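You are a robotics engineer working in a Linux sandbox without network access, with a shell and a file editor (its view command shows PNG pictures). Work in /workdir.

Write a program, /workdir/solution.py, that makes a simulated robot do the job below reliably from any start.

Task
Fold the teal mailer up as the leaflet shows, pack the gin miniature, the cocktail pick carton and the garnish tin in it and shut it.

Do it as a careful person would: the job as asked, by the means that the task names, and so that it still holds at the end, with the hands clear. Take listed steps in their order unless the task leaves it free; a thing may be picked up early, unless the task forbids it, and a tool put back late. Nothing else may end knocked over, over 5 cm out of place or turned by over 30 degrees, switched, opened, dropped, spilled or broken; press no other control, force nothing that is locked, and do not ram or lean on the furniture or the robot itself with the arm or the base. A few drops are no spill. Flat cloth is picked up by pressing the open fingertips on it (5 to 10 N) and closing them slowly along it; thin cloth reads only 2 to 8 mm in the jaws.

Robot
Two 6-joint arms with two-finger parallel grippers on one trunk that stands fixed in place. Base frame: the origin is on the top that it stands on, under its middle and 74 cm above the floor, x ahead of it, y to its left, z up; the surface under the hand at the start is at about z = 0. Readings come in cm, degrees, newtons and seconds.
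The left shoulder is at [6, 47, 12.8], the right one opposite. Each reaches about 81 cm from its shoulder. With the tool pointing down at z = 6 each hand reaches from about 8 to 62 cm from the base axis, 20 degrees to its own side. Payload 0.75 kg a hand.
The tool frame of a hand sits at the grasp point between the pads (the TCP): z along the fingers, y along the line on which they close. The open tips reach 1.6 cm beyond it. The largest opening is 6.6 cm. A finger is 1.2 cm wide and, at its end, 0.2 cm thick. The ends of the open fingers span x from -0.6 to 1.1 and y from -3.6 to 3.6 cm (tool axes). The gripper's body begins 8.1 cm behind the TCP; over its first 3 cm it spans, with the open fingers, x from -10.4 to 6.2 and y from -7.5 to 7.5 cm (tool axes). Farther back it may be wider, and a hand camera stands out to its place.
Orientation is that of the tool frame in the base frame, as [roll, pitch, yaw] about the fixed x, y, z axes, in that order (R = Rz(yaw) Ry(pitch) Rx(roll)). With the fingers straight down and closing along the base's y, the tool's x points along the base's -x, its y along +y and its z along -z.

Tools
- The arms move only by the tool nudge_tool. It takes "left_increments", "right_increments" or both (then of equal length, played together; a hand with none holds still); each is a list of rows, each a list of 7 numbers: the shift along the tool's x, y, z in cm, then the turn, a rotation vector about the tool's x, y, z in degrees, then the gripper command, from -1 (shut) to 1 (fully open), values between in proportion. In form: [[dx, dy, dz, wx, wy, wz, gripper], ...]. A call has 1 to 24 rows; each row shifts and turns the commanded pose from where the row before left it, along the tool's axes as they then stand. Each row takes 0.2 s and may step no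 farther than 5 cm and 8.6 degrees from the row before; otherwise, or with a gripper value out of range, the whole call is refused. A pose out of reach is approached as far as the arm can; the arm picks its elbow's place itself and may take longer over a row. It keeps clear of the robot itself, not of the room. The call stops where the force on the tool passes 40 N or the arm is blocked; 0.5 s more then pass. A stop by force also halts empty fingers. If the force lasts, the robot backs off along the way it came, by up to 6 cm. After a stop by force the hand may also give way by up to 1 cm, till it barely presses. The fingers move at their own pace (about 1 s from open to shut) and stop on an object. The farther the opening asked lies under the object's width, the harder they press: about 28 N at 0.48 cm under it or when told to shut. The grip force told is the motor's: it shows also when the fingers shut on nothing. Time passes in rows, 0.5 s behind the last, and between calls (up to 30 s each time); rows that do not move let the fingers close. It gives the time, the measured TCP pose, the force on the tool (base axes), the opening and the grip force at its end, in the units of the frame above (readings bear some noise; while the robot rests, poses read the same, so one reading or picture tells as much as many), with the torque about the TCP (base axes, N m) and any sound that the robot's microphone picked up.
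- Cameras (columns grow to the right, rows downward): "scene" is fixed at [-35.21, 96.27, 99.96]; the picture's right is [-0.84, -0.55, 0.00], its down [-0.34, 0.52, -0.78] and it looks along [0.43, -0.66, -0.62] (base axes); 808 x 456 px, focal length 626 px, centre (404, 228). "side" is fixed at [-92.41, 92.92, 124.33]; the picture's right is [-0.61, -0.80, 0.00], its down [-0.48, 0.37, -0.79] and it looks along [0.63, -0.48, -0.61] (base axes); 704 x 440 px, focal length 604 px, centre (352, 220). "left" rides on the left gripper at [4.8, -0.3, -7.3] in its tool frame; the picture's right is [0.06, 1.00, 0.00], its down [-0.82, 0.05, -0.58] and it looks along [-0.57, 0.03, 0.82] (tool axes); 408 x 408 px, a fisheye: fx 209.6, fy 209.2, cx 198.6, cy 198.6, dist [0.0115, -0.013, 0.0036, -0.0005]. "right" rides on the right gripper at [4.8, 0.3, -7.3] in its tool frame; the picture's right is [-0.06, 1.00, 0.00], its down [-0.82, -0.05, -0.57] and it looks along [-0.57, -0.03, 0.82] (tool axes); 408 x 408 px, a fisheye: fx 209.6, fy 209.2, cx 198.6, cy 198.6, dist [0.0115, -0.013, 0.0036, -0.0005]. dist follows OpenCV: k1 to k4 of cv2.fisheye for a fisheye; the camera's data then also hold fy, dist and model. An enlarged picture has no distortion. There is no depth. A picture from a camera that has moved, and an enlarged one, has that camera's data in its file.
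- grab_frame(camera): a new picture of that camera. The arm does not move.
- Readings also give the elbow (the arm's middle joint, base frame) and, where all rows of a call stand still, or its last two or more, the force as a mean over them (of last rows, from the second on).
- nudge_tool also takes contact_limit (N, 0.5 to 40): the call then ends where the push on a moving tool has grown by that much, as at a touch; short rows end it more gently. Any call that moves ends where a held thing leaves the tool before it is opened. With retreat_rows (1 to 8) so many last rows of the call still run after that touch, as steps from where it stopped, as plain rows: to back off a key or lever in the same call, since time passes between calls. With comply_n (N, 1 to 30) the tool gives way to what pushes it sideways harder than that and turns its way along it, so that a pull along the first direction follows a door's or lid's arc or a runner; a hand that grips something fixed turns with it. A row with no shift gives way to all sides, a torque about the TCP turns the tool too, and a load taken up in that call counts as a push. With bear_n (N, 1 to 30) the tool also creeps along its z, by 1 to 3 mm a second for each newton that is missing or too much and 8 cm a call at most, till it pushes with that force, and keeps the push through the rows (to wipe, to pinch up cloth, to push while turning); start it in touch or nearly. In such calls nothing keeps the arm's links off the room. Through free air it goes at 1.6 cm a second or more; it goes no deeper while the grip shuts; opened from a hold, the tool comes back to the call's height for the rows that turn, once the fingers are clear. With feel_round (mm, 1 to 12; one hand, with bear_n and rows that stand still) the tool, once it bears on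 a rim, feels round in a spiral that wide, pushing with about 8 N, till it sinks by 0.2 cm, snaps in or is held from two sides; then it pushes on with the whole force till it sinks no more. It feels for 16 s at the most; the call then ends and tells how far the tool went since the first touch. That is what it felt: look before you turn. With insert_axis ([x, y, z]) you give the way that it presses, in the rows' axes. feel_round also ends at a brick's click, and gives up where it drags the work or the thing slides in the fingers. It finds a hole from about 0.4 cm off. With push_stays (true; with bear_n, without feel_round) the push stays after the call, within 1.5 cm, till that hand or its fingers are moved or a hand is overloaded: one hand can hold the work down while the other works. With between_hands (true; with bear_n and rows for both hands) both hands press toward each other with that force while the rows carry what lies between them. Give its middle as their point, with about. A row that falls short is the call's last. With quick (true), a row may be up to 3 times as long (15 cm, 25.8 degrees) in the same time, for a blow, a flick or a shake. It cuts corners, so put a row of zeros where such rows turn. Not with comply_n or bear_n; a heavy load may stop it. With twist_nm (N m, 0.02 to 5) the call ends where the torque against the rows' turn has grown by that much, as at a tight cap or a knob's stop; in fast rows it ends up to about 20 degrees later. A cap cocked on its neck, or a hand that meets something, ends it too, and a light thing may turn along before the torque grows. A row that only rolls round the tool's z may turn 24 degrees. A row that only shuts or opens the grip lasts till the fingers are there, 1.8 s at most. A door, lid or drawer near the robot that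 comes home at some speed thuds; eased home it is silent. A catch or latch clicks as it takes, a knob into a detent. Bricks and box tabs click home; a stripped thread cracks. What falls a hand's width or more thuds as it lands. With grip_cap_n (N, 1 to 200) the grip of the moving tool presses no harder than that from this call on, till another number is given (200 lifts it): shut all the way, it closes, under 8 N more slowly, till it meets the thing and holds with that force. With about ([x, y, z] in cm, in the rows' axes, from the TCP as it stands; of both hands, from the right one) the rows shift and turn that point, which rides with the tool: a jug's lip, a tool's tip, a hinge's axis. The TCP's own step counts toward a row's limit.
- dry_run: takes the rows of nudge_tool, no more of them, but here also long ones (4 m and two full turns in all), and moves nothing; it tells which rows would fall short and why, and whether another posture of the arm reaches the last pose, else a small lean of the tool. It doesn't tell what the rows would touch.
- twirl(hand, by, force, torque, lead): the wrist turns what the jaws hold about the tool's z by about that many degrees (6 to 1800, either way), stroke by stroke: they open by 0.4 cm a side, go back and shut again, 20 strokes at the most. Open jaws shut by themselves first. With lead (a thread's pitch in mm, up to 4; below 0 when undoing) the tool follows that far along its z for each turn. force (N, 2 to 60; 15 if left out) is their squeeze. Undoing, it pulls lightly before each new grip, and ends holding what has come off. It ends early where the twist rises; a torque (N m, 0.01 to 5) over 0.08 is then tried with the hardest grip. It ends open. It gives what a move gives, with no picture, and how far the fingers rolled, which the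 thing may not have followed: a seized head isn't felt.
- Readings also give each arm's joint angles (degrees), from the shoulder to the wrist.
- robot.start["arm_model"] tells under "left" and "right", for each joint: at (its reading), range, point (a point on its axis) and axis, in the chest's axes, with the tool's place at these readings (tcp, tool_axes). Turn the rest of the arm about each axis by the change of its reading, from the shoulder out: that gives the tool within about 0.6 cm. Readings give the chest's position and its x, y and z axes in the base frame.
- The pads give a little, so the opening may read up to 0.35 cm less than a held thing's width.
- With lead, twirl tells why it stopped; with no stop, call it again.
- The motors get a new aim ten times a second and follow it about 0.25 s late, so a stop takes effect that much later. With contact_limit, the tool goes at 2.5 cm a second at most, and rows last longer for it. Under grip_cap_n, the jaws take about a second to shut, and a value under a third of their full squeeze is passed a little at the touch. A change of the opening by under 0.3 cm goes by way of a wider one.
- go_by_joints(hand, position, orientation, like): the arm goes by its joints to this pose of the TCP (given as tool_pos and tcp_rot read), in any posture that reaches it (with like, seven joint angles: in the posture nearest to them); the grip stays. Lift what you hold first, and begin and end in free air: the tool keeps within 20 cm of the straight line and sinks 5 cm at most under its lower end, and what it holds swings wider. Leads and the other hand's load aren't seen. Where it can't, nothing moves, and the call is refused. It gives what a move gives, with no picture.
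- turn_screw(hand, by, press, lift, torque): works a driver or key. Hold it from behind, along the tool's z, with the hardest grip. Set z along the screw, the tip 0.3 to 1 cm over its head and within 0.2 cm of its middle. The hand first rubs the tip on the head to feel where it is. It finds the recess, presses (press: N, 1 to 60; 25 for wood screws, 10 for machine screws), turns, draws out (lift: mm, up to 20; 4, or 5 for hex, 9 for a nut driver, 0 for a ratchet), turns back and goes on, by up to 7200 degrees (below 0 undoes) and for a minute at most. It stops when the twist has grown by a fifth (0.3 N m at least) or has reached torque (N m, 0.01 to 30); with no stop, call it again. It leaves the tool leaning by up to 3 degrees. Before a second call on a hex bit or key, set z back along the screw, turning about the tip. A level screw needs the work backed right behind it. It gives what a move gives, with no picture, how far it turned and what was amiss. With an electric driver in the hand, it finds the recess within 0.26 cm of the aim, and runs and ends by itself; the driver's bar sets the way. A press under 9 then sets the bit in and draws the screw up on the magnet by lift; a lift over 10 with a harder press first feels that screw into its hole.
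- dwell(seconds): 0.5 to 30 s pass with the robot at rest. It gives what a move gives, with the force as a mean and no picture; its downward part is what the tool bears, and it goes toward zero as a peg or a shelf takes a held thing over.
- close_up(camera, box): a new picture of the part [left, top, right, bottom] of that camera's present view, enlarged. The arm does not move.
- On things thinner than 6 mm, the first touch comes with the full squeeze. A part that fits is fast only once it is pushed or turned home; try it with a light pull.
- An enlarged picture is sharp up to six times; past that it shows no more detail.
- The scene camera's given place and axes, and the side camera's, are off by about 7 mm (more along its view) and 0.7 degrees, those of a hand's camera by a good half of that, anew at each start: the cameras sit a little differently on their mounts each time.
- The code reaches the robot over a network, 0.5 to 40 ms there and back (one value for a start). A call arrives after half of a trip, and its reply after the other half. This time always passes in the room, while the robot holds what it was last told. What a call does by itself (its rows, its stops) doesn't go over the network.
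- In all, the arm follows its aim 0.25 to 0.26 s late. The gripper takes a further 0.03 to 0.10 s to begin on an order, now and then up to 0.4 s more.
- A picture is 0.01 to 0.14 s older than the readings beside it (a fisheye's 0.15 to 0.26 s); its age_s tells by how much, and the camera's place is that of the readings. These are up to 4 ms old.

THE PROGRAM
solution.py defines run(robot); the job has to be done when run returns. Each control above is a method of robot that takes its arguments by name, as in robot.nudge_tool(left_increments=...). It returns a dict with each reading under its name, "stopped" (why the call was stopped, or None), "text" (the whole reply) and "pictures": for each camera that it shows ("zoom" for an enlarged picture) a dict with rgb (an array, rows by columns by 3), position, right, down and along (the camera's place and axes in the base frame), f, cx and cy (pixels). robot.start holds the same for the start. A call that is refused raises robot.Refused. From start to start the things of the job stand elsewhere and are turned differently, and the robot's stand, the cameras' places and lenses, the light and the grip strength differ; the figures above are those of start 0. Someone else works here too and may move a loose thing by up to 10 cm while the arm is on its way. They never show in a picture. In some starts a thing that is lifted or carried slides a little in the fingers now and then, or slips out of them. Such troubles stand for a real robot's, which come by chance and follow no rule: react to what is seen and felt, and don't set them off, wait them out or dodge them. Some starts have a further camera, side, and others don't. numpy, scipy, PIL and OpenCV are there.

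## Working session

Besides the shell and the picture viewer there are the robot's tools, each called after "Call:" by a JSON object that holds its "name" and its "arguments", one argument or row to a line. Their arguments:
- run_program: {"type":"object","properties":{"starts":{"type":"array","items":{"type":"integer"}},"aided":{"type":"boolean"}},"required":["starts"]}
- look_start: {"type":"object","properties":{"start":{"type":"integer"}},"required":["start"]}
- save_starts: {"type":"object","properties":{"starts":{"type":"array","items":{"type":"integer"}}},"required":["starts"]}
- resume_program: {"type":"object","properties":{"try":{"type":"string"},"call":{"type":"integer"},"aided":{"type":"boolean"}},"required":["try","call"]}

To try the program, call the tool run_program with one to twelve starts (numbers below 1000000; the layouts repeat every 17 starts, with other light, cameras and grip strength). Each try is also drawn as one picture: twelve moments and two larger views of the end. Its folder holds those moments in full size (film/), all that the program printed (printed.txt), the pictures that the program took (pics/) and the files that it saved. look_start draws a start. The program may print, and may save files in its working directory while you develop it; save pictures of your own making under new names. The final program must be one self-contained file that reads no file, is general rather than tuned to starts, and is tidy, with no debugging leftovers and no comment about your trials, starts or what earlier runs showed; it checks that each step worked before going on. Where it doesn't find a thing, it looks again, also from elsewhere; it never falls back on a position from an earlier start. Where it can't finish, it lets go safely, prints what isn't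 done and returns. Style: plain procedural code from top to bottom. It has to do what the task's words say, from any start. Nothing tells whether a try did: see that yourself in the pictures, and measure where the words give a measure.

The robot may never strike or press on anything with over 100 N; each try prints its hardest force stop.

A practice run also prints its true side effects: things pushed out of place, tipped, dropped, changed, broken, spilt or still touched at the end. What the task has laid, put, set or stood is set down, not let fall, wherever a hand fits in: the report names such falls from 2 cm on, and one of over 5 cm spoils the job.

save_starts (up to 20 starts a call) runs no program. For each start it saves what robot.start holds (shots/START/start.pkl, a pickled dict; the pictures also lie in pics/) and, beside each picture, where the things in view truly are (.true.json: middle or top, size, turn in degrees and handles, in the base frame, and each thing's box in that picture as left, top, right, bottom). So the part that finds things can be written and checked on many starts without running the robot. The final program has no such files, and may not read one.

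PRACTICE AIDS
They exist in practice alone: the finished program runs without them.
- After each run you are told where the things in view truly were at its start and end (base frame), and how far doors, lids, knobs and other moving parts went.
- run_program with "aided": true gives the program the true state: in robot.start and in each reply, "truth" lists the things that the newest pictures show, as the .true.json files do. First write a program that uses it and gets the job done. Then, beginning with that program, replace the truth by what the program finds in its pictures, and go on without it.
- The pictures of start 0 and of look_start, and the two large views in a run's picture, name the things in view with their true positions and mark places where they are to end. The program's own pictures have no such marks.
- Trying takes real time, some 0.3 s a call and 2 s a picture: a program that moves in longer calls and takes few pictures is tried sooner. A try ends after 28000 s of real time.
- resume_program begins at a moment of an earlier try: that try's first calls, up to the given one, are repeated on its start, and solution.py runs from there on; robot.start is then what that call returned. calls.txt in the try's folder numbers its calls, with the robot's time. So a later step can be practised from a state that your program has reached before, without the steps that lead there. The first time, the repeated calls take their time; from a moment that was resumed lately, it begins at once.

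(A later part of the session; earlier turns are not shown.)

```bash
cd /workdir; cat src/a_base.py src/c_move.py
```

```text
import re
import warnings

import cv2
import numpy as np
from scipy import ndimage as ndi
from scipy.optimize import least_squares
from scipy.spatial.distance import cdist
from scipy.spatial.transform import Rotation

warnings.filterwarnings("ignore", message="Gimbal lock")

HANDS = ("left", "right")
SIDE = {"left": 1, "right": -1}
X, Y, Z = np.eye(3)


class GiveUp(Exception):
    """The job cannot be carried on."""


class S:
    """What the program knows at the moment."""


def A(*a):
    return np.array(a, float)


def unit(v):
    v = np.asarray(v, float)
    return v / np.linalg.norm(v)


def sin(a):
    return np.sin(np.radians(a))


def cos(a):
    return np.cos(np.radians(a))


def wrap(a):
    return (a + 180) % 360 - 180


def rv(v):
    """Rotation matrix of a rotation vector in degrees."""
    a = np.sqrt(v[0] ** 2 + v[1] ** 2 + v[2] ** 2)
    if a < 1e-12:
        return np.eye(3)
    K = np.array([[0, -v[2], v[1]], [v[2], 0, -v[0]], [-v[1], v[0], 0]]) / a
    return np.eye(3) + sin(a) * K + (1 - cos(a)) * K @ K


def vec(R):
    return Rotation.from_matrix(R).as_rotvec(degrees=True)


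def Rz(a):
    return rv(Z * a)


def tool(z, y):
    """Tool orientation with the fingers along z, closing as nearly as can be along y."""
    z = unit(z)
    y = unit(np.asarray(y, float) - z * (z @ np.asarray(y, float)))
    return np.stack([np.cross(y, z), y, z], 1)


DOWN = tool(-Z, Y)

# ---------------------------------------------------------------- the arms

UPPER_ARM = A(5.955, 0, 30)
FOREARM = 30.0
WRIST_TO_TCP = 20.0
JOINT_RANGE = np.array([[-175, 175], [-104, 70], [2, 178], [-175, 175], [-105, 126], [-175, 175]], float)
TIP = A(0.35, 0, 1.6)


def shoulder(h):
    return A(6, 47 * SIDE[h], 12.8)


def chain(h, q):
    """Points on the joints' axes, the axes, and the TCP pose."""
    s = shoulder(h)
    R1 = rv(Z * q[0])
    e = s + R1 @ rv(Y * q[1]) @ UPPER_ARM
    R3 = R1 @ rv(Y * (q[1] + q[2] - 90))
    w = e + R3[:, 0] * FOREARM
    R4 = R3 @ rv(X * q[3])
    R6 = R4 @ rv(Y * q[4]) @ rv(X * q[5])
    R = np.stack([-R6[:, 2], R6[:, 1], R6[:, 0]], 1)
    axes = np.array([Z, R1[:, 1], R1[:, 1], R3[:, 0], R4[:, 1], R6[:, 0]])
    return np.array([s, s, e, e, w, w]), axes, w + R6[:, 0] * WRIST_TO_TCP, R


def fk(h, q):
    return chain(h, q)[2:]


def ik(h, p, R, like=None, flip=0):
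    """Joint angles for a TCP pose, nearest to like; None where it is out of reach."""
    w = np.asarray(p) - WRIST_TO_TCP * R[:, 2] - shoulder(h)
    d, upper = np.linalg.norm(w), np.linalg.norm(UPPER_ARM)
    if d > upper + FOREARM - 0.01 or d < 5:
        return None
    rise = np.degrees(np.arcsin(w[2] / d))
    a = np.degrees(np.arccos((upper ** 2 + d * d - FOREARM ** 2) / (2 * upper * d)))
    b = np.degrees(np.arccos((FOREARM ** 2 + d * d - upper ** 2) / (2 * FOREARM * d)))
    q0 = np.degrees(np.arctan2(w[1], w[0]))
    q1 = 90 - rise - a - np.degrees(np.arctan2(UPPER_ARM[0], UPPER_ARM[2]))
    q2 = b - rise + 90 - q1
    W = (Rz(q0) @ rv(Y * (q1 + q2 - 90))).T @ np.stack([R[:, 2], R[:, 1], -R[:, 0]], 1)
    q3, q4, q5 = np.degrees([np.arctan2(W[1, 0], -W[2, 0]), np.arccos(np.clip(W[0, 0], -1, 1)),
                             np.arctan2(W[0, 1], W[0, 2])])
    both = [A(q0, q1, q2, q3, q4, q5), A(q0, q1, q2, wrap(q3 + 180), -q4, wrap(q5 + 180))]
    if like is None:
        return both[flip]
    return min(both, key=lambda q: np.abs(q - like)[3:].sum())


def margin(q):
    return -99 if q is None else min((q - JOINT_RANGE[:, 0]).min(), (JOINT_RANGE[:, 1] - q).min())


def weight_torque(h, q):
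    """About the torque that the arm's weight puts on each joint, N m."""
    P, axes, p, R = chain(h, q)
    links = [(0.79, 1, P[1] + (P[2] - P[1]) * 0.68), (0.32, 2, P[2] + (P[4] - P[2]) * 0.35),
             (0.41, 3, P[2] + (P[4] - P[2]) * 0.84), (0.115, 4, P[4] + R[:, 2] * 4.7),
             (0.68, 5, P[4] + R @ A(-2.2, 0, 10.5))]
    return np.array([sum(np.cross(c - P[j], -Z * 0.0981 * m) @ axes[j] for m, k, c in links if k >= j)
                     for j in range(6)])


def read_pose(h):
    return A(*S.r[h + "_tool_pos"]), Rotation.from_euler("xyz", S.r[h + "_tcp_rot"], degrees=True).as_matrix()


def read_joints(h):
    q, m = S.r[h + "_joint angles"], -SIDE[h]
    q = A(m * q[0], q[1], q[3], m * q[4], q[5], m * q[6])
    fine = ik(h, *read_pose(h), q)
    return fine if fine is not None and np.abs(fine - q).max() < 1 else q


def pose(h):
    """Where the TCP truly is."""
    return fk(h, read_joints(h) + S.offset[h])


# ---------------------------------------------------------------- moving
# A waypoint is (place of the TCP, orientation, opening in cm, force that the tool is to exert).

JOINT_STIFFNESS = A(200, 230, 260, 110, 300, 100)
OPEN = 6.6
NO_FORCE = np.zeros(3)


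def call(name, **arguments):
    reply = getattr(S.robot, name)(**arguments)
    S.r = {**S.r, **reply}
    S.clicks += sum(line.count("click") for line in reply["text"].split("\n") if line.startswith("heard"))
    return reply


def begin(robot):
    S.robot, S.r, S.fixed, S.angle, S.place, S.tray = robot, dict(robot.start), {}, {}, {}, False
    S.holder = None
    S.clicks, S.fixed_cameras = 0, [camera for camera in robot.start["pictures"] if camera not in HANDS]
    S.offset = {h: np.zeros(6) for h in HANDS}
    S.sent = {h: read_pose(h) for h in HANDS}
    S.aim = {h: (*read_pose(h), OPEN, NO_FORCE) for h in HANDS}
    S.given_mount = {}
    for h in HANDS:
        (p, R), at = read_pose(h), camera_pose(robot.start["pictures"][h])
        S.given_mount[h] = (R.T @ (at[0] - p), R.T @ at[1])
    S.mount = dict(S.given_mount)


def joint_lag(h, q):
    """How far each joint stays behind its command for its friction, degrees."""
    return A(0.15, 0.42, 0.45, 0.16, 0.23, 0.18) + A(0, 0.105, 0, 0, 0.1, 0) * np.abs(weight_torque(h, q))


def joint_give(h, q, force):
    """How far the command must lead each joint for the fingertips to exert a force, degrees."""
    P, axes, p, R = chain(h, q)
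    return np.degrees(np.cross(axes, (p + R @ TIP - P) / 100) @ force / JOINT_STIFFNESS)


def line(a, b, step=3.0, turn=7.0, rows=1):
    """Waypoints from a to b."""
    w, d = vec(a[1].T @ b[1]), b[0] - a[0]
    n = int(max(rows, np.ceil(np.linalg.norm(d) / step - 1e-6), np.ceil(np.linalg.norm(w) / turn - 1e-6)))
    return [(a[0] + d * t, a[1] @ rv(w * t), *(u + (v - u) * t for u, v in zip(a[2:], b[2:])))
            for t in np.arange(1, n + 1) / n]


def route(start, stops, step=3.0, turn=7.0, rows=1):
    """Waypoints from start through the stops."""
    return [w for a, b in zip([start] + stops, stops) for w in line(a, b, step, turn, rows)]


def commands(h, waypoints):
    """The poses to send so that the true tool follows the waypoints despite offsets and friction."""
    q = read_joints(h)
    sent = ik(h, *S.sent[h], q)
    lead = np.zeros(6) if sent is None else sent - q - joint_give(h, q, S.aim[h][3])
    out = []
    for p, R, gap, force in waypoints:
        want = ik(h, p, R, q + S.offset[h])
        if want is None:
            raise GiveUp("a pose is out of the %s arm's reach" % h)
        want = want - S.offset[h]
        lag = joint_lag(h, want)
        moves = np.abs(want - q) > 0.06
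        lead = np.where(moves, np.sign(want - q) * lag, np.clip(lead, -0.7 * lag, 0.7 * lag))
        q = np.where(moves, want, q)
        out.append((*fk(h, q + lead + joint_give(h, q, force)), gap))
    return out


def play(paths, holding=False, **options):
    """Run waypoints for one hand or both together. Returns why it was stopped (a touch, a lost hold), or None."""
    n = max(len(p) for p in paths.values())
    paths = {h: p + [p[-1]] * (n - len(p)) for h, p in paths.items()}
    while n:
        wanted = {h: commands(h, p[:24]) for h, p in paths.items()}
        rows, last, done = {h: [] for h in paths}, {h: (*S.sent[h], S.aim[h][2]) for h in paths}, 0
        origin = []
        for i in range(min(n, 24)):
            k = max(len(line(last[h], wanted[h][i], 4.9, 8.5)) for h in paths)
            if done and len(rows[next(iter(rows))]) + k > 24:
                break
            for h in paths:
                for b in line(last[h], wanted[h][i], 4.9, 8.5, k):
                    a = last[h]
                    rows[h].append([*map(float, a[1].T @ (b[0] - a[0])), *map(float, vec(a[1].T @ b[1])),
                                    float(np.clip(2 * b[2] / OPEN - 1, -1, 1))])
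                    last[h] = b
            done, origin = done + 1, origin + [i] * k
        reply = call("nudge_tool", **{h + "_increments": rows[h] for h in paths}, **options)
        for h in paths:
            S.sent[h], S.aim[h] = last[h][:2], paths[h][done - 1]
        stopped = reply["stopped"]
        if stopped:
            lost = "left the tool" in stopped
            for h in paths if lost else HANDS:
                S.sent[h], S.aim[h] = read_pose(h), (*pose(h), S.aim[h][2], NO_FORCE)
            if not lost and "as was asked" not in stopped:
                raise GiveUp("a hand met something in its way")
            if not lost or holding:
                return stopped
            done = max(1, origin[int(re.search(r"row (\d+)", stopped).group(1)) - 1])
        for h in paths:
            if not S.aim[h][3].any():
                (p, R), aim = pose(h), S.aim[h]
                S.sent[h] = (S.sent[h][0] + 0.55 * np.clip(p - aim[0], -0.6, 0.6),
                             rv(0.4 * np.clip(vec(R @ aim[1].T), -1, 1)) @ S.sent[h][1])
        paths, n = {h: p[done:] for h, p in paths.items()}, n - done
    return None


def go(h, *stops, step=3.0, turn=7.0, rows=1, **options):
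    return play({h: route(S.aim[h], list(stops), step, turn, rows)}, **options)


def shifted(w, d, gap=None):
    """The waypoint w moved by d (base frame), exerting no force."""
    return w[0] + d, w[1], w[2] if gap is None else gap, NO_FORCE


def grip(h, gap, squeeze=200):
    play({h: [(*S.aim[h][:2], gap, S.aim[h][3])] * 2}, grip_cap_n=squeeze)


def settle(*hands, within=0.12, tries=2):
    """Take out what is left of the difference between the hands and their aims."""
    for _ in range(tries):
        off = [h for h in hands if np.linalg.norm(pose(h)[0] - S.aim[h][0]) > within]
        if off:
            play({h: [S.aim[h]] for h in off})


# Balls (x, y, z, radius) in the tool frame that cover the gripper's body and one finger.
BODY = np.array([[0, 5.7, -9.3, 2.3], [0, -5.7, -9.3, 2.3], [0, 2.4, -9.8, 2.7], [0, -2.4, -9.8, 2.7], [4.9, 0, -7.5, 1.5],
                 [-8.3, 0, -10.6, 2.9], [-4.5, 0, -12, 2], [0, 0, -14, 3], [0, 0, -19, 3.6]])
FINGER = np.array([[0.35, 0.25, 1.0, 0.65], [0.3, 0.7, -0.5, 1.1], [0.15, 1.2, -2.7, 1.6], [0, 1.5, -5.8, 2.0]])
POST_RADIUS = 3.0
BASE_RADIUS = 9.0


def other(h):
    return HANDS[1 - HANDS.index(h)]


def balls(h, q, gap):
    """Middles and radii of balls that cover an arm; the first eight are the fingers'."""
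    P, _, p, R = chain(h, q)
    finger = FINGER + [0, gap / 2, 0, 0]
    hand = np.r_[finger, finger * [1, -1, 1, 1], BODY]
    forearm = P[4] + np.arange(0.2, 1.1, 0.2)[:, None] * (P[2] - P[4])
    return np.r_[p + hand[:, :3] @ R.T, forearm], np.r_[hand[:, 3], [3.5] * 5]


def card_points(angles=None):
    """Points all over the mailer's raised panels, and on the other things that stand up from the table."""
    F = frames(S.angle if angles is None else angles, S.box)
    P = np.concatenate([SURFACES[name] @ F[name][0].T + F[name][1] for name in PANELS])
    return np.concatenate([P[P[:, 2] > 0.5], [[0, 0, -99]], *(thing_points(name, at) for name, at in S.place.items())])


def room(h, q, gap, card, fingers=False):
    """The least distance from an arm to its base, the post, the other arm, the table and the card."""
    P, r = balls(h, q, gap)
    Q, s = balls(other(h), read_joints(other(h)) + S.offset[other(h)], S.aim[other(h)][2])
    k = 0 if fingers else 8
    base = np.hypot(np.linalg.norm((P - shoulder(h))[:, :2], axis=1), np.maximum(0, P[:, 2] - 6)) - r - BASE_RADIUS
    return min(base[8:].min(), (np.linalg.norm(P[:, :2], axis=1) - r).min() - POST_RADIUS - 1,
               (cdist(P, Q) - r[:, None] - s).min() - 1, (P[k:, 2] - r[k:]).min(), (cdist(P[k:], card).min(1) - r[k:]).min())


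def ease(h, waypoints, flip=0, card=None):
    """How far a path keeps from the arm's limits and the stretched wrist (degrees) and from obstacles (mm)."""
    worst, before, card = 99, None, card_points() if card is None else card
    for p, R, gap, _ in waypoints:
        q = ik(h, p, R, flip=flip)
        if q is None or before is not None and np.abs(q - before).max() > 120:
            return -99
        worst, before = min(worst, margin(q), 1.5 * (abs(q[4]) - 6), q[2] - 16, 10 * room(h, q, gap, card)), q
    return worst


def choose(h, make, options, flips=(0,), enough=15, card=None):
    """The first of the options, and the wrist's side, whose path make(option) is easy enough, else the easiest."""
    best = (-99, None, None)
    for flip in flips:
        for option in options:
            score = ease(h, make(option), flip, card)
            if score >= enough:
                return option, flip
            if score > best[0]:
                best = (score, option, flip)
    if best[0] < 0:
        raise GiveUp("the %s arm finds no posture for the next move" % h)
    return best[1:]


def joint_line(h, a, b, parts=1):
    """Joint angles from a to b, in steps that rows can take, or in parts of such steps."""
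    fine = [fk(h, a + (b - a) * s) for s in np.linspace(0, 1, 11)]
    n = max(max(np.linalg.norm(u[0] - v[0]) / 3.6, np.linalg.norm(vec(u[1].T @ v[1])) / 7) for u, v in zip(fine, fine[1:]))
    n = int(np.ceil(parts * max(1, 10 * n, np.abs(b - a).max() / 9)))
    return [a + (b - a) * i / n for i in range(1, n + 1)]


def swing_route(h, w):
    """Waypoints to w along a straight line in joint angles, the wrist staying bent the way it is."""
    start = read_joints(h) + S.offset[h]
    return [(*fk(h, q), w[2], NO_FORCE) for q in joint_line(h, start, ik(h, *w[:2], flip=int(start[4] < 0)))]


def jump(h, q, gap):
    """Go to the angles q by the joints, which lets the wrist bend over to the other side."""
    aim, q, m = (*fk(h, q), gap, NO_FORCE), q - S.offset[h], -SIDE[h]
    p, R = fk(h, q)
    call("go_by_joints", hand=h, position=p.tolist(),
         orientation=Rotation.from_matrix(R).as_euler("xyz", degrees=True).tolist(),
         like=A(m * q[0], q[1], 0, q[2], m * q[3], q[4], m * q[5]).tolist())
    sag = A(0, 0.2, 0.08, 0, 0, 0) * np.abs(weight_torque(h, q))
    S.sent[h], S.aim[h] = fk(h, q + sag), aim


def travel(h, w, flip=0):
    """Go to w through free air, by way of higher places if the straight way is not clear."""
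    now, card, gap = int(read_joints(h)[4] < 0), card_points(), S.aim[h][2]
    a, b = ik(h, *S.aim[h][:2], flip=now), ik(h, *w[:2], flip=flip)
    if a is None or b is None:
        raise GiveUp("a pose is out of the %s arm's reach" % h)
    tight = [(fk(h, q)[0], min(most, 1.3 - room(h, q, g, card, True))) for q, g, most in ((a, gap, 9), (b, w[2], 0.7))]

    def clearance(q0, q1, gap):
        """The least room on the way; where an end of the journey is tight, so may be its last centimetres."""
        return min(room(h, q, gap, card, True) + max(0, *(lack - 0.2 * np.linalg.norm(fk(h, q)[0] - p) for p, lack in tight))
                   for q in joint_line(h, q0, q1, 2))

    def ways_out(end, q):
        """For places near an end: how far off, how clear the way there is, and the angles."""
        ways = []
        for back, out, up in ((0, 0, 0), (4, 0, 0), (0, 0, 4), (8, 0, 2), (0, 0, 8), (0, 4, 8), (0, 8, 4), (6, 4, 8), (0, 8, 14),
                              (0, 14, 10), (0, 14, 20), (0, 22, 20)):
            via = ik(h, end[0] - back * end[1][:, 2] + A(0.2 * out, SIDE[h] * out, up), end[1], flip=int(q[4] < 0))
            if not back + out + up or margin(via) > 2 and abs(via[4]) > 7 and np.abs(via - q).max() < 100:
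                ways.append((back + out + up, clearance(q, via, end[2]), via))
        return ways

    starts, ends, best = ways_out(S.aim[h], a), ways_out(w, b), (-99, None, None)
    for u, v in sorted(((u, v) for u in starts for v in ends), key=lambda pair: pair[0][0] + pair[1][0]):
        if min(u[1], v[1]) > best[0]:
            clear = min(u[1], v[1], clearance(u[2], v[2], w[2]) - 3 * (now != flip))
            best = max(best, (clear, u[2], v[2]), key=lambda way: way[0])
        if best[0] >= 1.2:
            break
    if best[0] < 0.2:
        raise GiveUp("the %s arm finds no clear way" % h)
    legs = [[(*fk(h, q), g, NO_FORCE) for q in joint_line(h, *leg)]
            for leg, g in (((a, best[1]), gap), (best[1:], w[2]), ((best[2], b), w[2]))]
    if now == flip:
        return play({h: legs[0] + legs[1] + legs[2]})
    play({h: legs[0] + [shifted(legs[0][-1], 0, w[2])]})
    jump(h, best[2], w[2])
    return play({h: legs[2]})


def at_box(u, v, z):
    return A(*S.box[:2], 0) + Rz(S.box[2]) @ A(u, v, z)


def in_box(p):
    return Rz(S.box[2]).T @ (p - A(*S.box[:2], 0))


def hand_on(s):
    """The hand on the mailer's right (1) or left (-1) side."""
    return "left" if s * sin(S.box[2]) > 0 else "right"


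def toward(s, azimuth=0):
    """The level box-frame direction from side s to the middle, turned toward the lid by azimuth."""
    return A(-s * cos(azimuth), sin(azimuth), 0)


def lean(d, e, sx=1):
    """Box-frame orientation: fingers toward the level direction d, e degrees below the level,
    finger sx below the other."""
    z, x = d * cos(e) - Z * sin(e), -sx * np.cross(Z, d)
    return np.stack([x, np.cross(z, x), z], 1)


def astride(d, e):
    """Box-frame orientation: fingers toward the level direction d, e degrees below the level, side by side."""
    return tool(d * cos(e) - Z * sin(e), np.cross(Z, d))


def tip_at(p, R, gap=0.0, finger=0, force=NO_FORCE):
    """The waypoint that has a fingertip (finger -1 or 1, or 0 for the middle) at p; all in the box frame."""
    M = Rz(S.box[2])
    return at_box(*p) - M @ R @ (TIP + Y * finger * gap / 2), M @ R, gap, M @ np.asarray(force, float)
```

```bash
cd /workdir; cat src/b_cam.py src/d_survey.py
```

```text
# ---------------------------------------------------------------- cameras

def camera_pose(c):
    u, _, v = np.linalg.svd(np.stack([c["right"], c["down"], c["along"]], 1))
    return np.array(c["position"], float), u @ v


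def project(c, at, P):
    """Pixels of points for the camera c standing at the pose at."""
    d = (np.asarray(P, float) - at[0]) @ at[1]
    x, y, z = d[..., 0], d[..., 1], d[..., 2]
    if "dist" in c:
        r = np.hypot(x, y) + 1e-9
        t, k = np.arctan2(r, z), c["dist"]
        s = t * (1 + k[0] * t ** 2 + k[1] * t ** 4 + k[2] * t ** 6 + k[3] * t ** 8) / r
    else:
        s = 1 / np.maximum(z, 1e-3)
    return np.stack([c["cx"] + c["f"] * x * s, c["cy"] + c.get("fy", c["f"]) * y * s], -1)


def rays(c, at, px):
    px = np.asarray(px, float)
    x, y = (px[..., 0] - c["cx"]) / c["f"], (px[..., 1] - c["cy"]) / c.get("fy", c["f"])
    if "dist" not in c:
        return np.stack([x, y, np.ones_like(x)], -1) @ at[1].T
    r = np.hypot(x, y) + 1e-9
    t, k = r, c["dist"]
    for _ in range(6):
        t = r / (1 + k[0] * t ** 2 + k[1] * t ** 4 + k[2] * t ** 6 + k[3] * t ** 8)
    return np.stack([x / r * np.sin(t), y / r * np.sin(t), np.cos(t)], -1) @ at[1].T


def sample(image, px):
    return ndi.map_coordinates(image, [px[..., 1] - 0.5, px[..., 0] - 0.5], order=1, cval=0)


def hand_camera(h, q, offset=None, mount=None):
    offset = S.offset[h] if offset is None else offset
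    mount = S.mount[h] if mount is None else mount
    p, R = fk(h, q + offset)
    return p + R @ mount[0], R @ mount[1]


def snap(camera):
    """A new picture, with the camera's corrected pose under "at"."""
    c = dict(call("grab_frame", camera=camera)["pictures"][camera])
    if camera in HANDS:
        c["hand"], c["q"] = camera, read_joints(camera)
        c["at"] = hand_camera(camera, c["q"])
    else:
        c["at"] = S.fixed.get(camera, camera_pose(c))
    return c


# ---------------------------------------------------------------- the mailer
# Mailer frame: origin under the middle of the floor panel, u to the right, v toward the lid, z up.
# Panels are given as they lie in the flat blank; s = 1 is the right side, s = -1 the left.

HALF_CARD = 0.08
LID_PARTS = ("lid", "tuck", ("wing", 1), ("wing", -1))


def mirrored(half):
    return half + [(-u, v) for u, v in half[::-1]]


def make_panels():
    """Name: (parent, a point on the crease, the crease's axis, outline)."""
    panels = {
        "floor": (None, (0, 0), X, mirrored([(8.55, -5.35), (8.55, 5.35)])),
        "front": ("floor", (0, -5.35), -X,
                  mirrored([(0.2, -9.65), (0.75, -9.95), (1.07, -10.7), (8.33, -10.7), (8.33, -5.35)])),
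        "back": ("floor", (0, 5.35), X, mirrored([(8.33, 5.35), (8.33, 10.74)])),
        "lid": ("back", (0, 10.74), X, mirrored([(7.76, 10.74), (7.76, 21.2)])),
        "tuck": ("lid", (0, 21.2), X, mirrored([(7.3, 21.2), (7.3, 23.9), (7.2, 24.6), (6.7, 25.4), (5.9, 25.9),
                                                (5.1, 26.07)]))}
    ear = np.array([(8.33, 5.55), (12.87, 5.55), (13.27, 5.97), (13.27, 9), (10.75, 10.4), (8.33, 10.52)])
    wing = np.array([(7.7, 10.97), (8.3, 11.05), (9, 11.35), (10, 12.1), (11, 13.25), (11.7, 14.3), (12.3, 15.35),
                     (12.3, 19.1), (7.7, 20.7)])
    for s in (1, -1):
        for name, parent, crease, outline in (
                ("front ear", "front", 8.33, ear * [1, -1]), ("back ear", "back", 8.33, ear),
                ("wing", "lid", 7.7, wing),
                ("outer", "floor", 8.58, [(8.58, -5.42), (13.98, -5.42), (13.98, 5.42), (8.58, 5.42)]),
                ("top", ("outer", s), 13.98, [(13.98, -5.15), (14.46, -5.12), (14.46, 5.12), (13.98, 5.15)]),
                ("inner", ("top", s), 14.46, [(14.46, -5.12), (19.67, -4.82), (19.67, 4.82), (14.46, 5.12)])):
            panels[name, s] = (parent, (s * crease, 0), -s * Y, np.array(outline) * [s, 1])
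    return panels


def edge_samples(polygon, step=0.4):
    """Points along a polygon's sides, with the outward normals."""
    polygon = np.asarray(polygon, float)
    turn = np.sign(cv2.contourArea(polygon.astype(np.float32), oriented=True))
    P, N = [], []
    for a, b in zip(polygon, np.roll(polygon, -1, 0)):
        length = np.linalg.norm(b - a)
        n, t = int(np.ceil(length / step)), (b - a) / length
        P += [[*(a + (b - a) * (i + 0.5) / n), HALF_CARD] for i in range(n)]
        N += [[turn * t[1], -turn * t[0], 0]] * n
    return np.array(P), np.array(N)


PANELS = make_panels()
EDGES = {name: edge_samples(panel[3]) for name, panel in PANELS.items()}
SURFACES = {name: np.concatenate([P.mean(0) + (P[::3] - P.mean(0)) * k for k in (1, 0.7, 0.4, 0.1)])
            for name, (P, _) in EDGES.items()}


def frames(angles, box=(0, 0, 0)):
    """For each panel, the rotation and shift that take it from the flat blank to its folded place."""
    out = {None: (Rz(box[2]), A(box[0], box[1], 0))}
    for name, (parent, point, axis, _) in PANELS.items():
        (R, t), turn, point = out[parent], rv(axis * angles.get(name, 0)), A(*point, HALF_CARD)
        out[name] = (R @ turn, t + R @ (point - turn @ point))
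    return out


def on_panel(name, u, v, lift=0.0, angles=None):
    """Box-frame place of a point of a panel, lift above its inner face."""
    R, t = frames(S.angle if angles is None else angles)[name]
    return R @ A(u, v, HALF_CARD + lift) + t


def silhouette(c, at, F):
    mask = np.zeros(c["rgb"].shape[:2], np.uint8)
    for name in PANELS:
        P = EDGES[name][0] @ F[name][0].T + F[name][1]
        ahead = unit_rows(P - at[0]) @ at[1][:, 2] > 0.1
        if ahead.sum() > 2:
            cv2.fillPoly(mask, [np.round(8 * (project(c, at, P[ahead]) - 0.5)).astype(np.int32)], 1, shift=3)
    return cv2.morphologyEx(mask, cv2.MORPH_CLOSE, np.ones((3, 3), np.uint8)).astype(np.float32)


def unit_rows(P):
    return P / (np.linalg.norm(P, axis=-1, keepdims=True) + 1e-9)


def teal_score(c):
    """Above zero on the teal card, below zero on the wood, about zero on what is black or grey."""
    if "teal" not in c:
        rgb = c["rgb"].astype(np.float32)
        c["teal"] = rgb[..., 1] - rgb[..., 0]
    return c["teal"]


def find_edges(c, px, m, reach):
    """Where the card's edge against the wood lies near each pixel px, searched along its outward normal m."""
    s = np.arange(-reach - 2, reach + 2.01, 0.5)
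    v = sample(teal_score(c), px[:, None] + s[None, :, None] * m[:, None])
    fits = (v[:, :-8] > 14) & (v[:, 8:] < -8)
    drop = np.where(fits, (v[:, 3:-5] - v[:, 5:-3]) * (1 - 0.3 * np.abs(s[4:-4]) / reach), -1)
    k, i = drop.argmax(1), np.arange(len(px))
    w = v[i[:, None], k[:, None] + np.arange(9)]
    inside = np.clip((w - w[:, -1:]) / (w[:, :1] - w[:, -1:] + 1e-9), 0, 1)
    return drop[i, k] > 0, px + (s[k] + (inside.sum(1) - 0.5) * 0.5)[:, None] * m


def card_edges(c, at, F, reach):
    """For each panel on the mailer's outline: its edge points, the pixels found for them, and their normals."""
    mask, found = silhouette(c, at, F), {}
    for name, (P, N) in EDGES.items():
        R, t = F[name]
        P = P + Z * HALF_CARD * np.sign((at[0] - R @ P[0] - t) @ R[:, 2])
        W = P @ R.T + t
        px = project(c, at, W)
        along = project(c, at, W + 0.05 * np.cross(N, Z) @ R.T) - px
        m = unit_rows(along[:, ::-1] * [1, -1])
        m *= np.sign((m * (project(c, at, W + 0.05 * N @ R.T) - px)).sum(1))[:, None]
        outer = (sample(mask, px + 3.5 * m) < 0.3) & (sample(mask, px - 3 * m) > 0.7)
        if outer.any():
            good, seen = find_edges(c, px[outer], m[outer], reach)
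            if good.any():
                found[name] = P[outer][good], seen[good], m[outer][good]
    return found


def edge_errors(c, at, F, found):
    if not found:
        return np.zeros(0)
    W = np.concatenate([P @ F[name][0].T + F[name][1] for name, (P, _, _) in found.items()])
    px, m = (np.concatenate([f[i] for f in found.values()]) for i in (1, 2))
    return ((project(c, at, W) - px) * m).sum(1)


def align_camera(c, box, first=24):
    """The camera pose from which the flat blank at box looks as in the picture, and the edges found."""
    at, F = c["at"], frames({}, box)
    for reach in [r for r in (24, 18, 12, 8, 5) if r <= first] + [3, 3, 1.5]:
        found = card_edges(c, at, F, reach)
        if len(edge_errors(c, at, F, found)) < 30:
            return None

        def moved(x):
            return at[0] + x[:3], rv(x[3:]) @ at[1]

        at = moved(least_squares(lambda x: np.r_[edge_errors(c, moved(x), F, found), x[:3] * reach ** 2 / 300],
                                 np.zeros(6), loss="cauchy", f_scale=max(0.5, reach / 6)).x)
    if np.mean(np.abs(edge_errors(c, at, F, card_edges(c, at, F, 4))) < 0.9) < 0.7:
        return None
    return at, found


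def fit_mailer(views, box, angle, first=12, shift=1.0, bend=5.0):
    """The place and the bent creases' angles that fit the mailer's outline in the pictures, and how many
    edge points then agree."""
    bent = [name for name in angle if angle[name] and (not S.tray or name in LID_PARTS)]
    spread = np.r_[shift, shift, 4 * shift, [bend] * len(bent)]

    def unpack(x):
        x = x * spread
        return box + x[:3], {**angle, **{name: angle[name] + d for name, d in zip(bent, x[3:])}}

    def errors(x):
        F = frames(*unpack(x)[::-1])
        return np.concatenate([edge_errors(c, c["at"], F, f) for c, f in zip(views, found)])

    x = np.zeros(len(spread))
    for reach in [r for r in (24, 18, 12, 8, 5) if r <= first] + [3, 3]:
        found = [card_edges(c, c["at"], frames(*unpack(x)[::-1]), reach) for c in views]
        scale = max(0.7, reach / 5)
        for _ in range(4):
            e = errors(x)
            J = np.stack([errors(x + d) - e for d in 1e-3 * np.eye(len(x))], 1) / 1e-3
            w = 0.3 / (scale ** 2 + e ** 2)
            x = x - np.linalg.solve(J.T @ (J * w[:, None]) + np.eye(len(x)), J.T @ (w * e) + x)
    return (*unpack(x), int((np.abs(errors(x)) < 1.2).sum()))


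def backdrop(c):
    """1 well inside the teal card, -1 well inside the table or the floor, 0 where a picture does not tell."""
    if "backdrop" not in c:
        card, ground = (cv2.erode(np.uint8(mask), np.ones((3, 3), np.uint8)) for mask in (colours(c)["teal"], teal_score(c) < -8))
        c["backdrop"] = np.float32(card) - np.float32(ground)
    return c["backdrop"]


def covered(c, box, angle):
    """The areas (square cm) of card and of ground that the mailer's outline takes in, in one picture."""
    seen = silhouette(c, c["at"], frames(angle, box)) * backdrop(c)
    return A((seen > 0).sum(), (seen < 0).sum()) * (np.linalg.norm(c["at"][0] - A(*box[:2], 3)) / c["f"]) ** 2


def search_mailer(views):
    """The place within 13 cm and 40 degrees of the last one at which the mailer's shape lies best on teal."""
    F = frames(S.angle)
    P = np.concatenate([SURFACES[name] @ F[name][0].T + F[name][1] for name in PANELS])[::5]
    places = np.stack(np.meshgrid(*[np.arange(-13, 13.1, 1)] * 2, 0), -1).reshape(-1, 1, 3) + A(*S.box[:2], 0)
    best = (-99, S.box)
    for yaw in S.box[2] + np.arange(-40, 41, 5):
        W = places + P @ Rz(yaw).T
        score = sum(sample(cv2.blur(backdrop(c), (5, 5)), project(c, c["at"], W)).mean(1) for c in views)
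        if score.max() > best[0]:
            best = (score.max(), A(*places[score.argmax(), 0, :2], yaw))
    return best[1]


def locate(*cameras, learn=(), **options):
    """Look at the mailer and bring its place, and the angles of the creases in learn, up to date."""
    views = [snap(camera) for camera in cameras]
    box, angle, agree = fit_mailer(views, S.box, S.angle, **options)
    card, ground = sum(covered(c, box, angle) for c in views)
    if agree < 25 or ground > 0.06 * card:
        more = views + [snap(camera) for camera in S.fixed if camera not in cameras]
        found = fit_mailer(views, search_mailer(more), S.angle, first=18, shift=2)
        before, after = (sum(covered(c, *fit[:2]) for c in more) @ (1, -2) for fit in ((box, angle), found))
        print('  search', agree, round(card), round(ground), round(before), round(after), found[0], found[2]) #D
        if after > before + 0.08 * abs(after):
            box, angle, agree = found
    if agree >= 25:
        S.box = box
        S.angle.update({name: angle[name] for name in learn if name in angle})
    return views


def look(h, **options):
    """Let the hand come to rest, and locate the mailer with its camera."""
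    play({h: [S.aim[h]]})
    return locate(h, **options)[0]


def shape_seen(views, shapes):
    """Which of the shapes (changed crease angles) the pictures show. The first stands unless another fits clearly better."""
    scores = np.zeros(len(shapes))
    for c in views:
        box = fit_mailer([c], S.box, S.angle, first=8)[0]
        scores += [covered(c, box, {**S.angle, **shape}) @ (1, -1) for shape in shapes]
    print('  shapes', np.round(scores - scores[0]).astype(int)[1:]) #D
    scores[0] += 5
    return shapes[scores.argmax()]


# ---------------------------------------------------------------- self-calibration

TIP_CORNERS = np.array([[0.87, -3.3, 1.6], [-0.16, -3.3, 1.6], [0.87, 3.32, 1.6], [-0.16, 3.32, 1.6]])


def fingertip_corners(views):
    """Pixels of the four corners of the open fingertips, from several pictures of one hand camera."""
    image = np.percentile([c["rgb"].max(2) for c in views], 80, axis=0)
    corners = []
    for s, x0, x1 in ((-1, 70, 190), (1, 205, 325)):
        w = ndi.zoom(image[120:225, x0:x1], 4, order=1, grid_mode=True, mode="nearest")
        dark, bright = np.percentile(w, [8, 70])
        mask = ndi.binary_fill_holes(w < dark + 0.58 * (bright - dark)).astype(np.uint8)
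        P = (max(cv2.findContours(mask, cv2.RETR_EXTERNAL, cv2.CHAIN_APPROX_NONE)[0], key=len)[:, 0] + 0.5) / 4
        P = P + [x0, 120]
        a, b = P[np.argmax(P @ [-0.6 * s, -1])], P[np.argmax(P @ [-s, 0.03])]
        from_a, from_b = np.linalg.norm(P - a, axis=1), np.linalg.norm(P - b, axis=1)
        lines = []
        for part in ((from_a > 3) & (from_a < 22) & ((P[:, 0] - a[0]) * s > 2),
                     (P[:, 1] > a[1] + 2.5) & (P[:, 1] < b[1] - 2.5) & (np.abs(P[:, 0] - b[0]) < 6),
                     (P[:, 1] > b[1] + 3) & (from_b < 22) & (np.abs(P[:, 0] - b[0]) < 12)):
            if part.sum() < 12:
                return None
            middle = P[part].mean(0)
            normal = np.linalg.svd(P[part] - middle)[2][1]
            lines.append((normal, normal @ middle))
        for i in (0, 1):
            corners.append(np.linalg.lstsq(np.array([lines[i][0], lines[i + 1][0]]),
                                           A(lines[i][1], lines[i + 1][1]), rcond=None)[0])
    return np.array(corners)


def calibrate(views):
    """Fit the joints' offsets, the hand cameras' mounts and the blank's place to pictures of the flat blank."""
    tips = {h: fingertip_corners([c for c in views if c["hand"] == h]) for h in HANDS}

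    def unpack(x):
        offset = {h: x[12 * i:12 * i + 6] for i, h in enumerate(HANDS)}
        mount = {h: (S.given_mount[h][0] + x[12 * i + 6:12 * i + 9], rv(x[12 * i + 9:12 * i + 12]) @ S.given_mount[h][1])
                 for i, h in enumerate(HANDS)}
        return offset, mount, S.box + x[24:]

    def errors(x):
        offset, mount, box = unpack(x)
        F = frames({}, box)
        out = [edge_errors(c, hand_camera(c["hand"], c["q"], offset[c["hand"]], mount[c["hand"]]), F, c["found"])
               for c in views]
        for h in HANDS:
            if tips[h] is not None:
                lens = next(c for c in views if c["hand"] == h)
                out.append(4 * (project(lens, mount[h], TIP_CORNERS) - tips[h]).ravel())
        return np.concatenate(out)

    spread = np.r_[np.tile([0.7, 0.7, 0.7, 3, 3, 3, 0.5, 0.5, 0.5, 0.3, 0.3, 0.3], 2), 5, 5, 10]
    x = least_squares(lambda x: np.r_[errors(x), x / spread], np.zeros(27), loss="soft_l1", f_scale=3).x
    x = least_squares(lambda x: np.r_[errors(x), x / spread], x, loss="cauchy", f_scale=1).x
    error = np.median(np.abs(errors(x)))
    S.offset, S.mount, S.box = unpack(x)
    return error


# ---------------------------------------------------------------- finding the blank

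GRID = 0.5
LOOKOUTS = ((65, 24, 30), (110, 38, 30), (20, 22, 22), (40, 30, 48))


def from_above(c, image, centre, half, z=0.0):
    """An image of the camera c laid out on the level z: rows along x, columns along y; zero where it is not seen."""
    x, y = (centre[i] + np.arange(-half, half + 0.01, GRID) for i in (0, 1))
    P = np.stack(np.broadcast_arrays(x[:, None], y[None, :], z), -1)
    ahead = unit_rows(P - c["at"][0]) @ c["at"][1][:, 2] > 0.35
    return sample(image, project(c, c["at"], P)) * ahead


def blank_pattern(yaw):
    """The flat blank from above: 1 on the card, -1 on a band round it."""
    n = int(31 / GRID)
    card = np.zeros((2 * n + 1, 2 * n + 1), np.uint8)
    for *_, outline in PANELS.values():
        corners = (np.asarray(outline, float) @ Rz(yaw)[:2, :2].T / GRID + n)[:, ::-1]
        cv2.fillPoly(card, [np.round(8 * corners).astype(np.int32)], 1, shift=3)
    return np.float32((2.0 * card - cv2.dilate(card, np.ones((11, 11), np.uint8))) / card.sum())


def match_blank(c, centre, within, yaws):
    """How well, and where, the flat blank's shape fits the picture best."""
    teal = teal_score(c)
    top = from_above(c, np.float32(teal > 14) - np.float32(teal < -12), centre, within + 31).astype(np.float32)
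    best = (-9, None)
    for yaw in yaws:
        _, score, _, (j, i) = cv2.minMaxLoc(cv2.matchTemplate(top, blank_pattern(yaw), cv2.TM_CCORR))
        if score > best[0]:
            best = (score, A(centre[0] - within + i * GRID, centre[1] - within + j * GRID, wrap(yaw)))
    return best


def lookout(h, azimuth=65, x=24, y=30):
    """A high place beside the work, the camera turned to the middle by azimuth."""
    return A(x, y * SIDE[h], 31), Rz(-azimuth * SIDE[h]) @ DOWN, OPEN, NO_FORCE


def park(*hands):
    for h in hands:
        if np.linalg.norm(S.aim[h][0] - lookout(h)[0]) > 0.5:
            travel(h, lookout(h))


def find_blank():
    S.box = A(99, 0, 0)
    for where in LOOKOUTS:
        play({h: swing_route(h, lookout(h, *where)) for h in HANDS})
        views = [snap(camera) for camera in ("left", "right", "scene")]
        score, S.box = max((match_blank(c, (20, 0), 45, range(0, 360, 5)) for c in views), key=lambda m: m[0])
        if score > 0.7:
            return views
    raise GiveUp("the flat mailer was not found")


def study_blank(c):
    """Find the blank's edges in a picture from a camera whose pose is only roughly known."""
    score, box = match_blank(c, S.box, 8, S.box[2] + np.arange(-14, 15, 2))
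    if score < 0.3:
        return False
    turn = Rz(S.box[2] - box[2])
    c["at"] = A(*S.box[:2], 0) + turn @ (c["at"][0] - A(*box[:2], 0)), turn @ c["at"][1]
    aligned = align_camera(c, S.box, 12)
    if aligned:
        c["at"], c["found"] = aligned
    return bool(aligned)


def calibrate_arms():
    """Let each hand look at the blank from several sides, and learn from that where hands and cameras truly are."""
    views = []
    for h in HANDS:
        p = at_box(0, 2, 13)
        d = unit((p - shoulder(h)) * [1, 1, 0])
        across = np.cross(Z, d)
        for back, tilt, azimuth, roll in ((6, 0, 0, 0), (8, 35, 90, 70), (2, 35, 0, 30), (8, 35, 270, -70), (12, 25, 180, -20)):
            R = rv((across * cos(azimuth) + d * sin(azimuth)) * -tilt) @ tool(-Z, Rz(roll) @ across)
            places = [(p - d * (back + more), R, OPEN, NO_FORCE) for more in range(0, 40, 2)]
            travel(h, choose(h, lambda w: [w], places, enough=12)[0])
            play({h: [S.aim[h]]})
            c = snap(h)
            if study_blank(c):
                views.append(c)
        travel(h, lookout(h))
    if min(sum(c["hand"] == h for c in views) for h in HANDS) < 3:
        raise GiveUp("the hands' cameras do not see the flat mailer well enough")
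    calibrate(views)
    for c in views:
        c["at"] = hand_camera(c["hand"], c["q"])
    for camera in S.fixed_cameras:
        c = snap(camera)
        if study_blank(c):
            S.fixed[camera] = c["at"]
            views.append(c)
    return views


def viewpoint(h, v=3.0, azimuth=0, e=62, distance=17):
    """A place from which the hand's camera, turned to the hand's own side, sees the whole mailer past the fingers."""
    s = side_of(h)
    d = toward(s, azimuth)
    R = tool(d * cos(e) - Z * sin(e), np.cross(d, Z))
    return tip_at(A(0, v, 3) - distance * R[:, 2], R, OPEN)


def inspect(h, **options):
    travel(h, choose(h, lambda w: [w], [viewpoint(h, e=e, distance=d) for d in (17, 21, 14) for e in (62, 72, 52)])[0])
    return look(h, **options)


def check_shape(h, shapes):
    """Look which of the shapes the mailer has now, and note it. True if it is the first."""
    S.angle.update(shapes[0])
    shape = shape_seen([inspect(h)] + [snap(camera) for camera in S.fixed], shapes)
    S.angle.update(shape)
    show(f'check {"ok" if shape is shapes[0] else shape}') #D
    return shape is shapes[0]


def table_edge(views):
    """The x at which the table ends ahead of the robot, and the length of edge (cm) that was seen."""
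    votes = 0
    for c in views:
        kind, value = colours(c), c["rgb"].max(2)
        dark = ~kind["wood"] & ~kind["teal"] & (value < 0.62 * np.median(value[kind["wood"]])) if kind["wood"].any() else 0 * value
        wood, dark = (from_above(c, np.float32(image), (45, 0), 35) for image in (kind["wood"], dark))
        votes = np.maximum(votes, wood[:-8] * wood[2:-6] * wood[3:-5] * dark[4:-4] * dark[5:-3] * dark[8:]).astype(np.float32)
    votes = ndi.maximum_filter1d(votes, 3, axis=0).sum(1) + votes.sum(1)
    return 10 + GRID * (votes.argmax() + 3.5), votes.max() * GRID / 2
```

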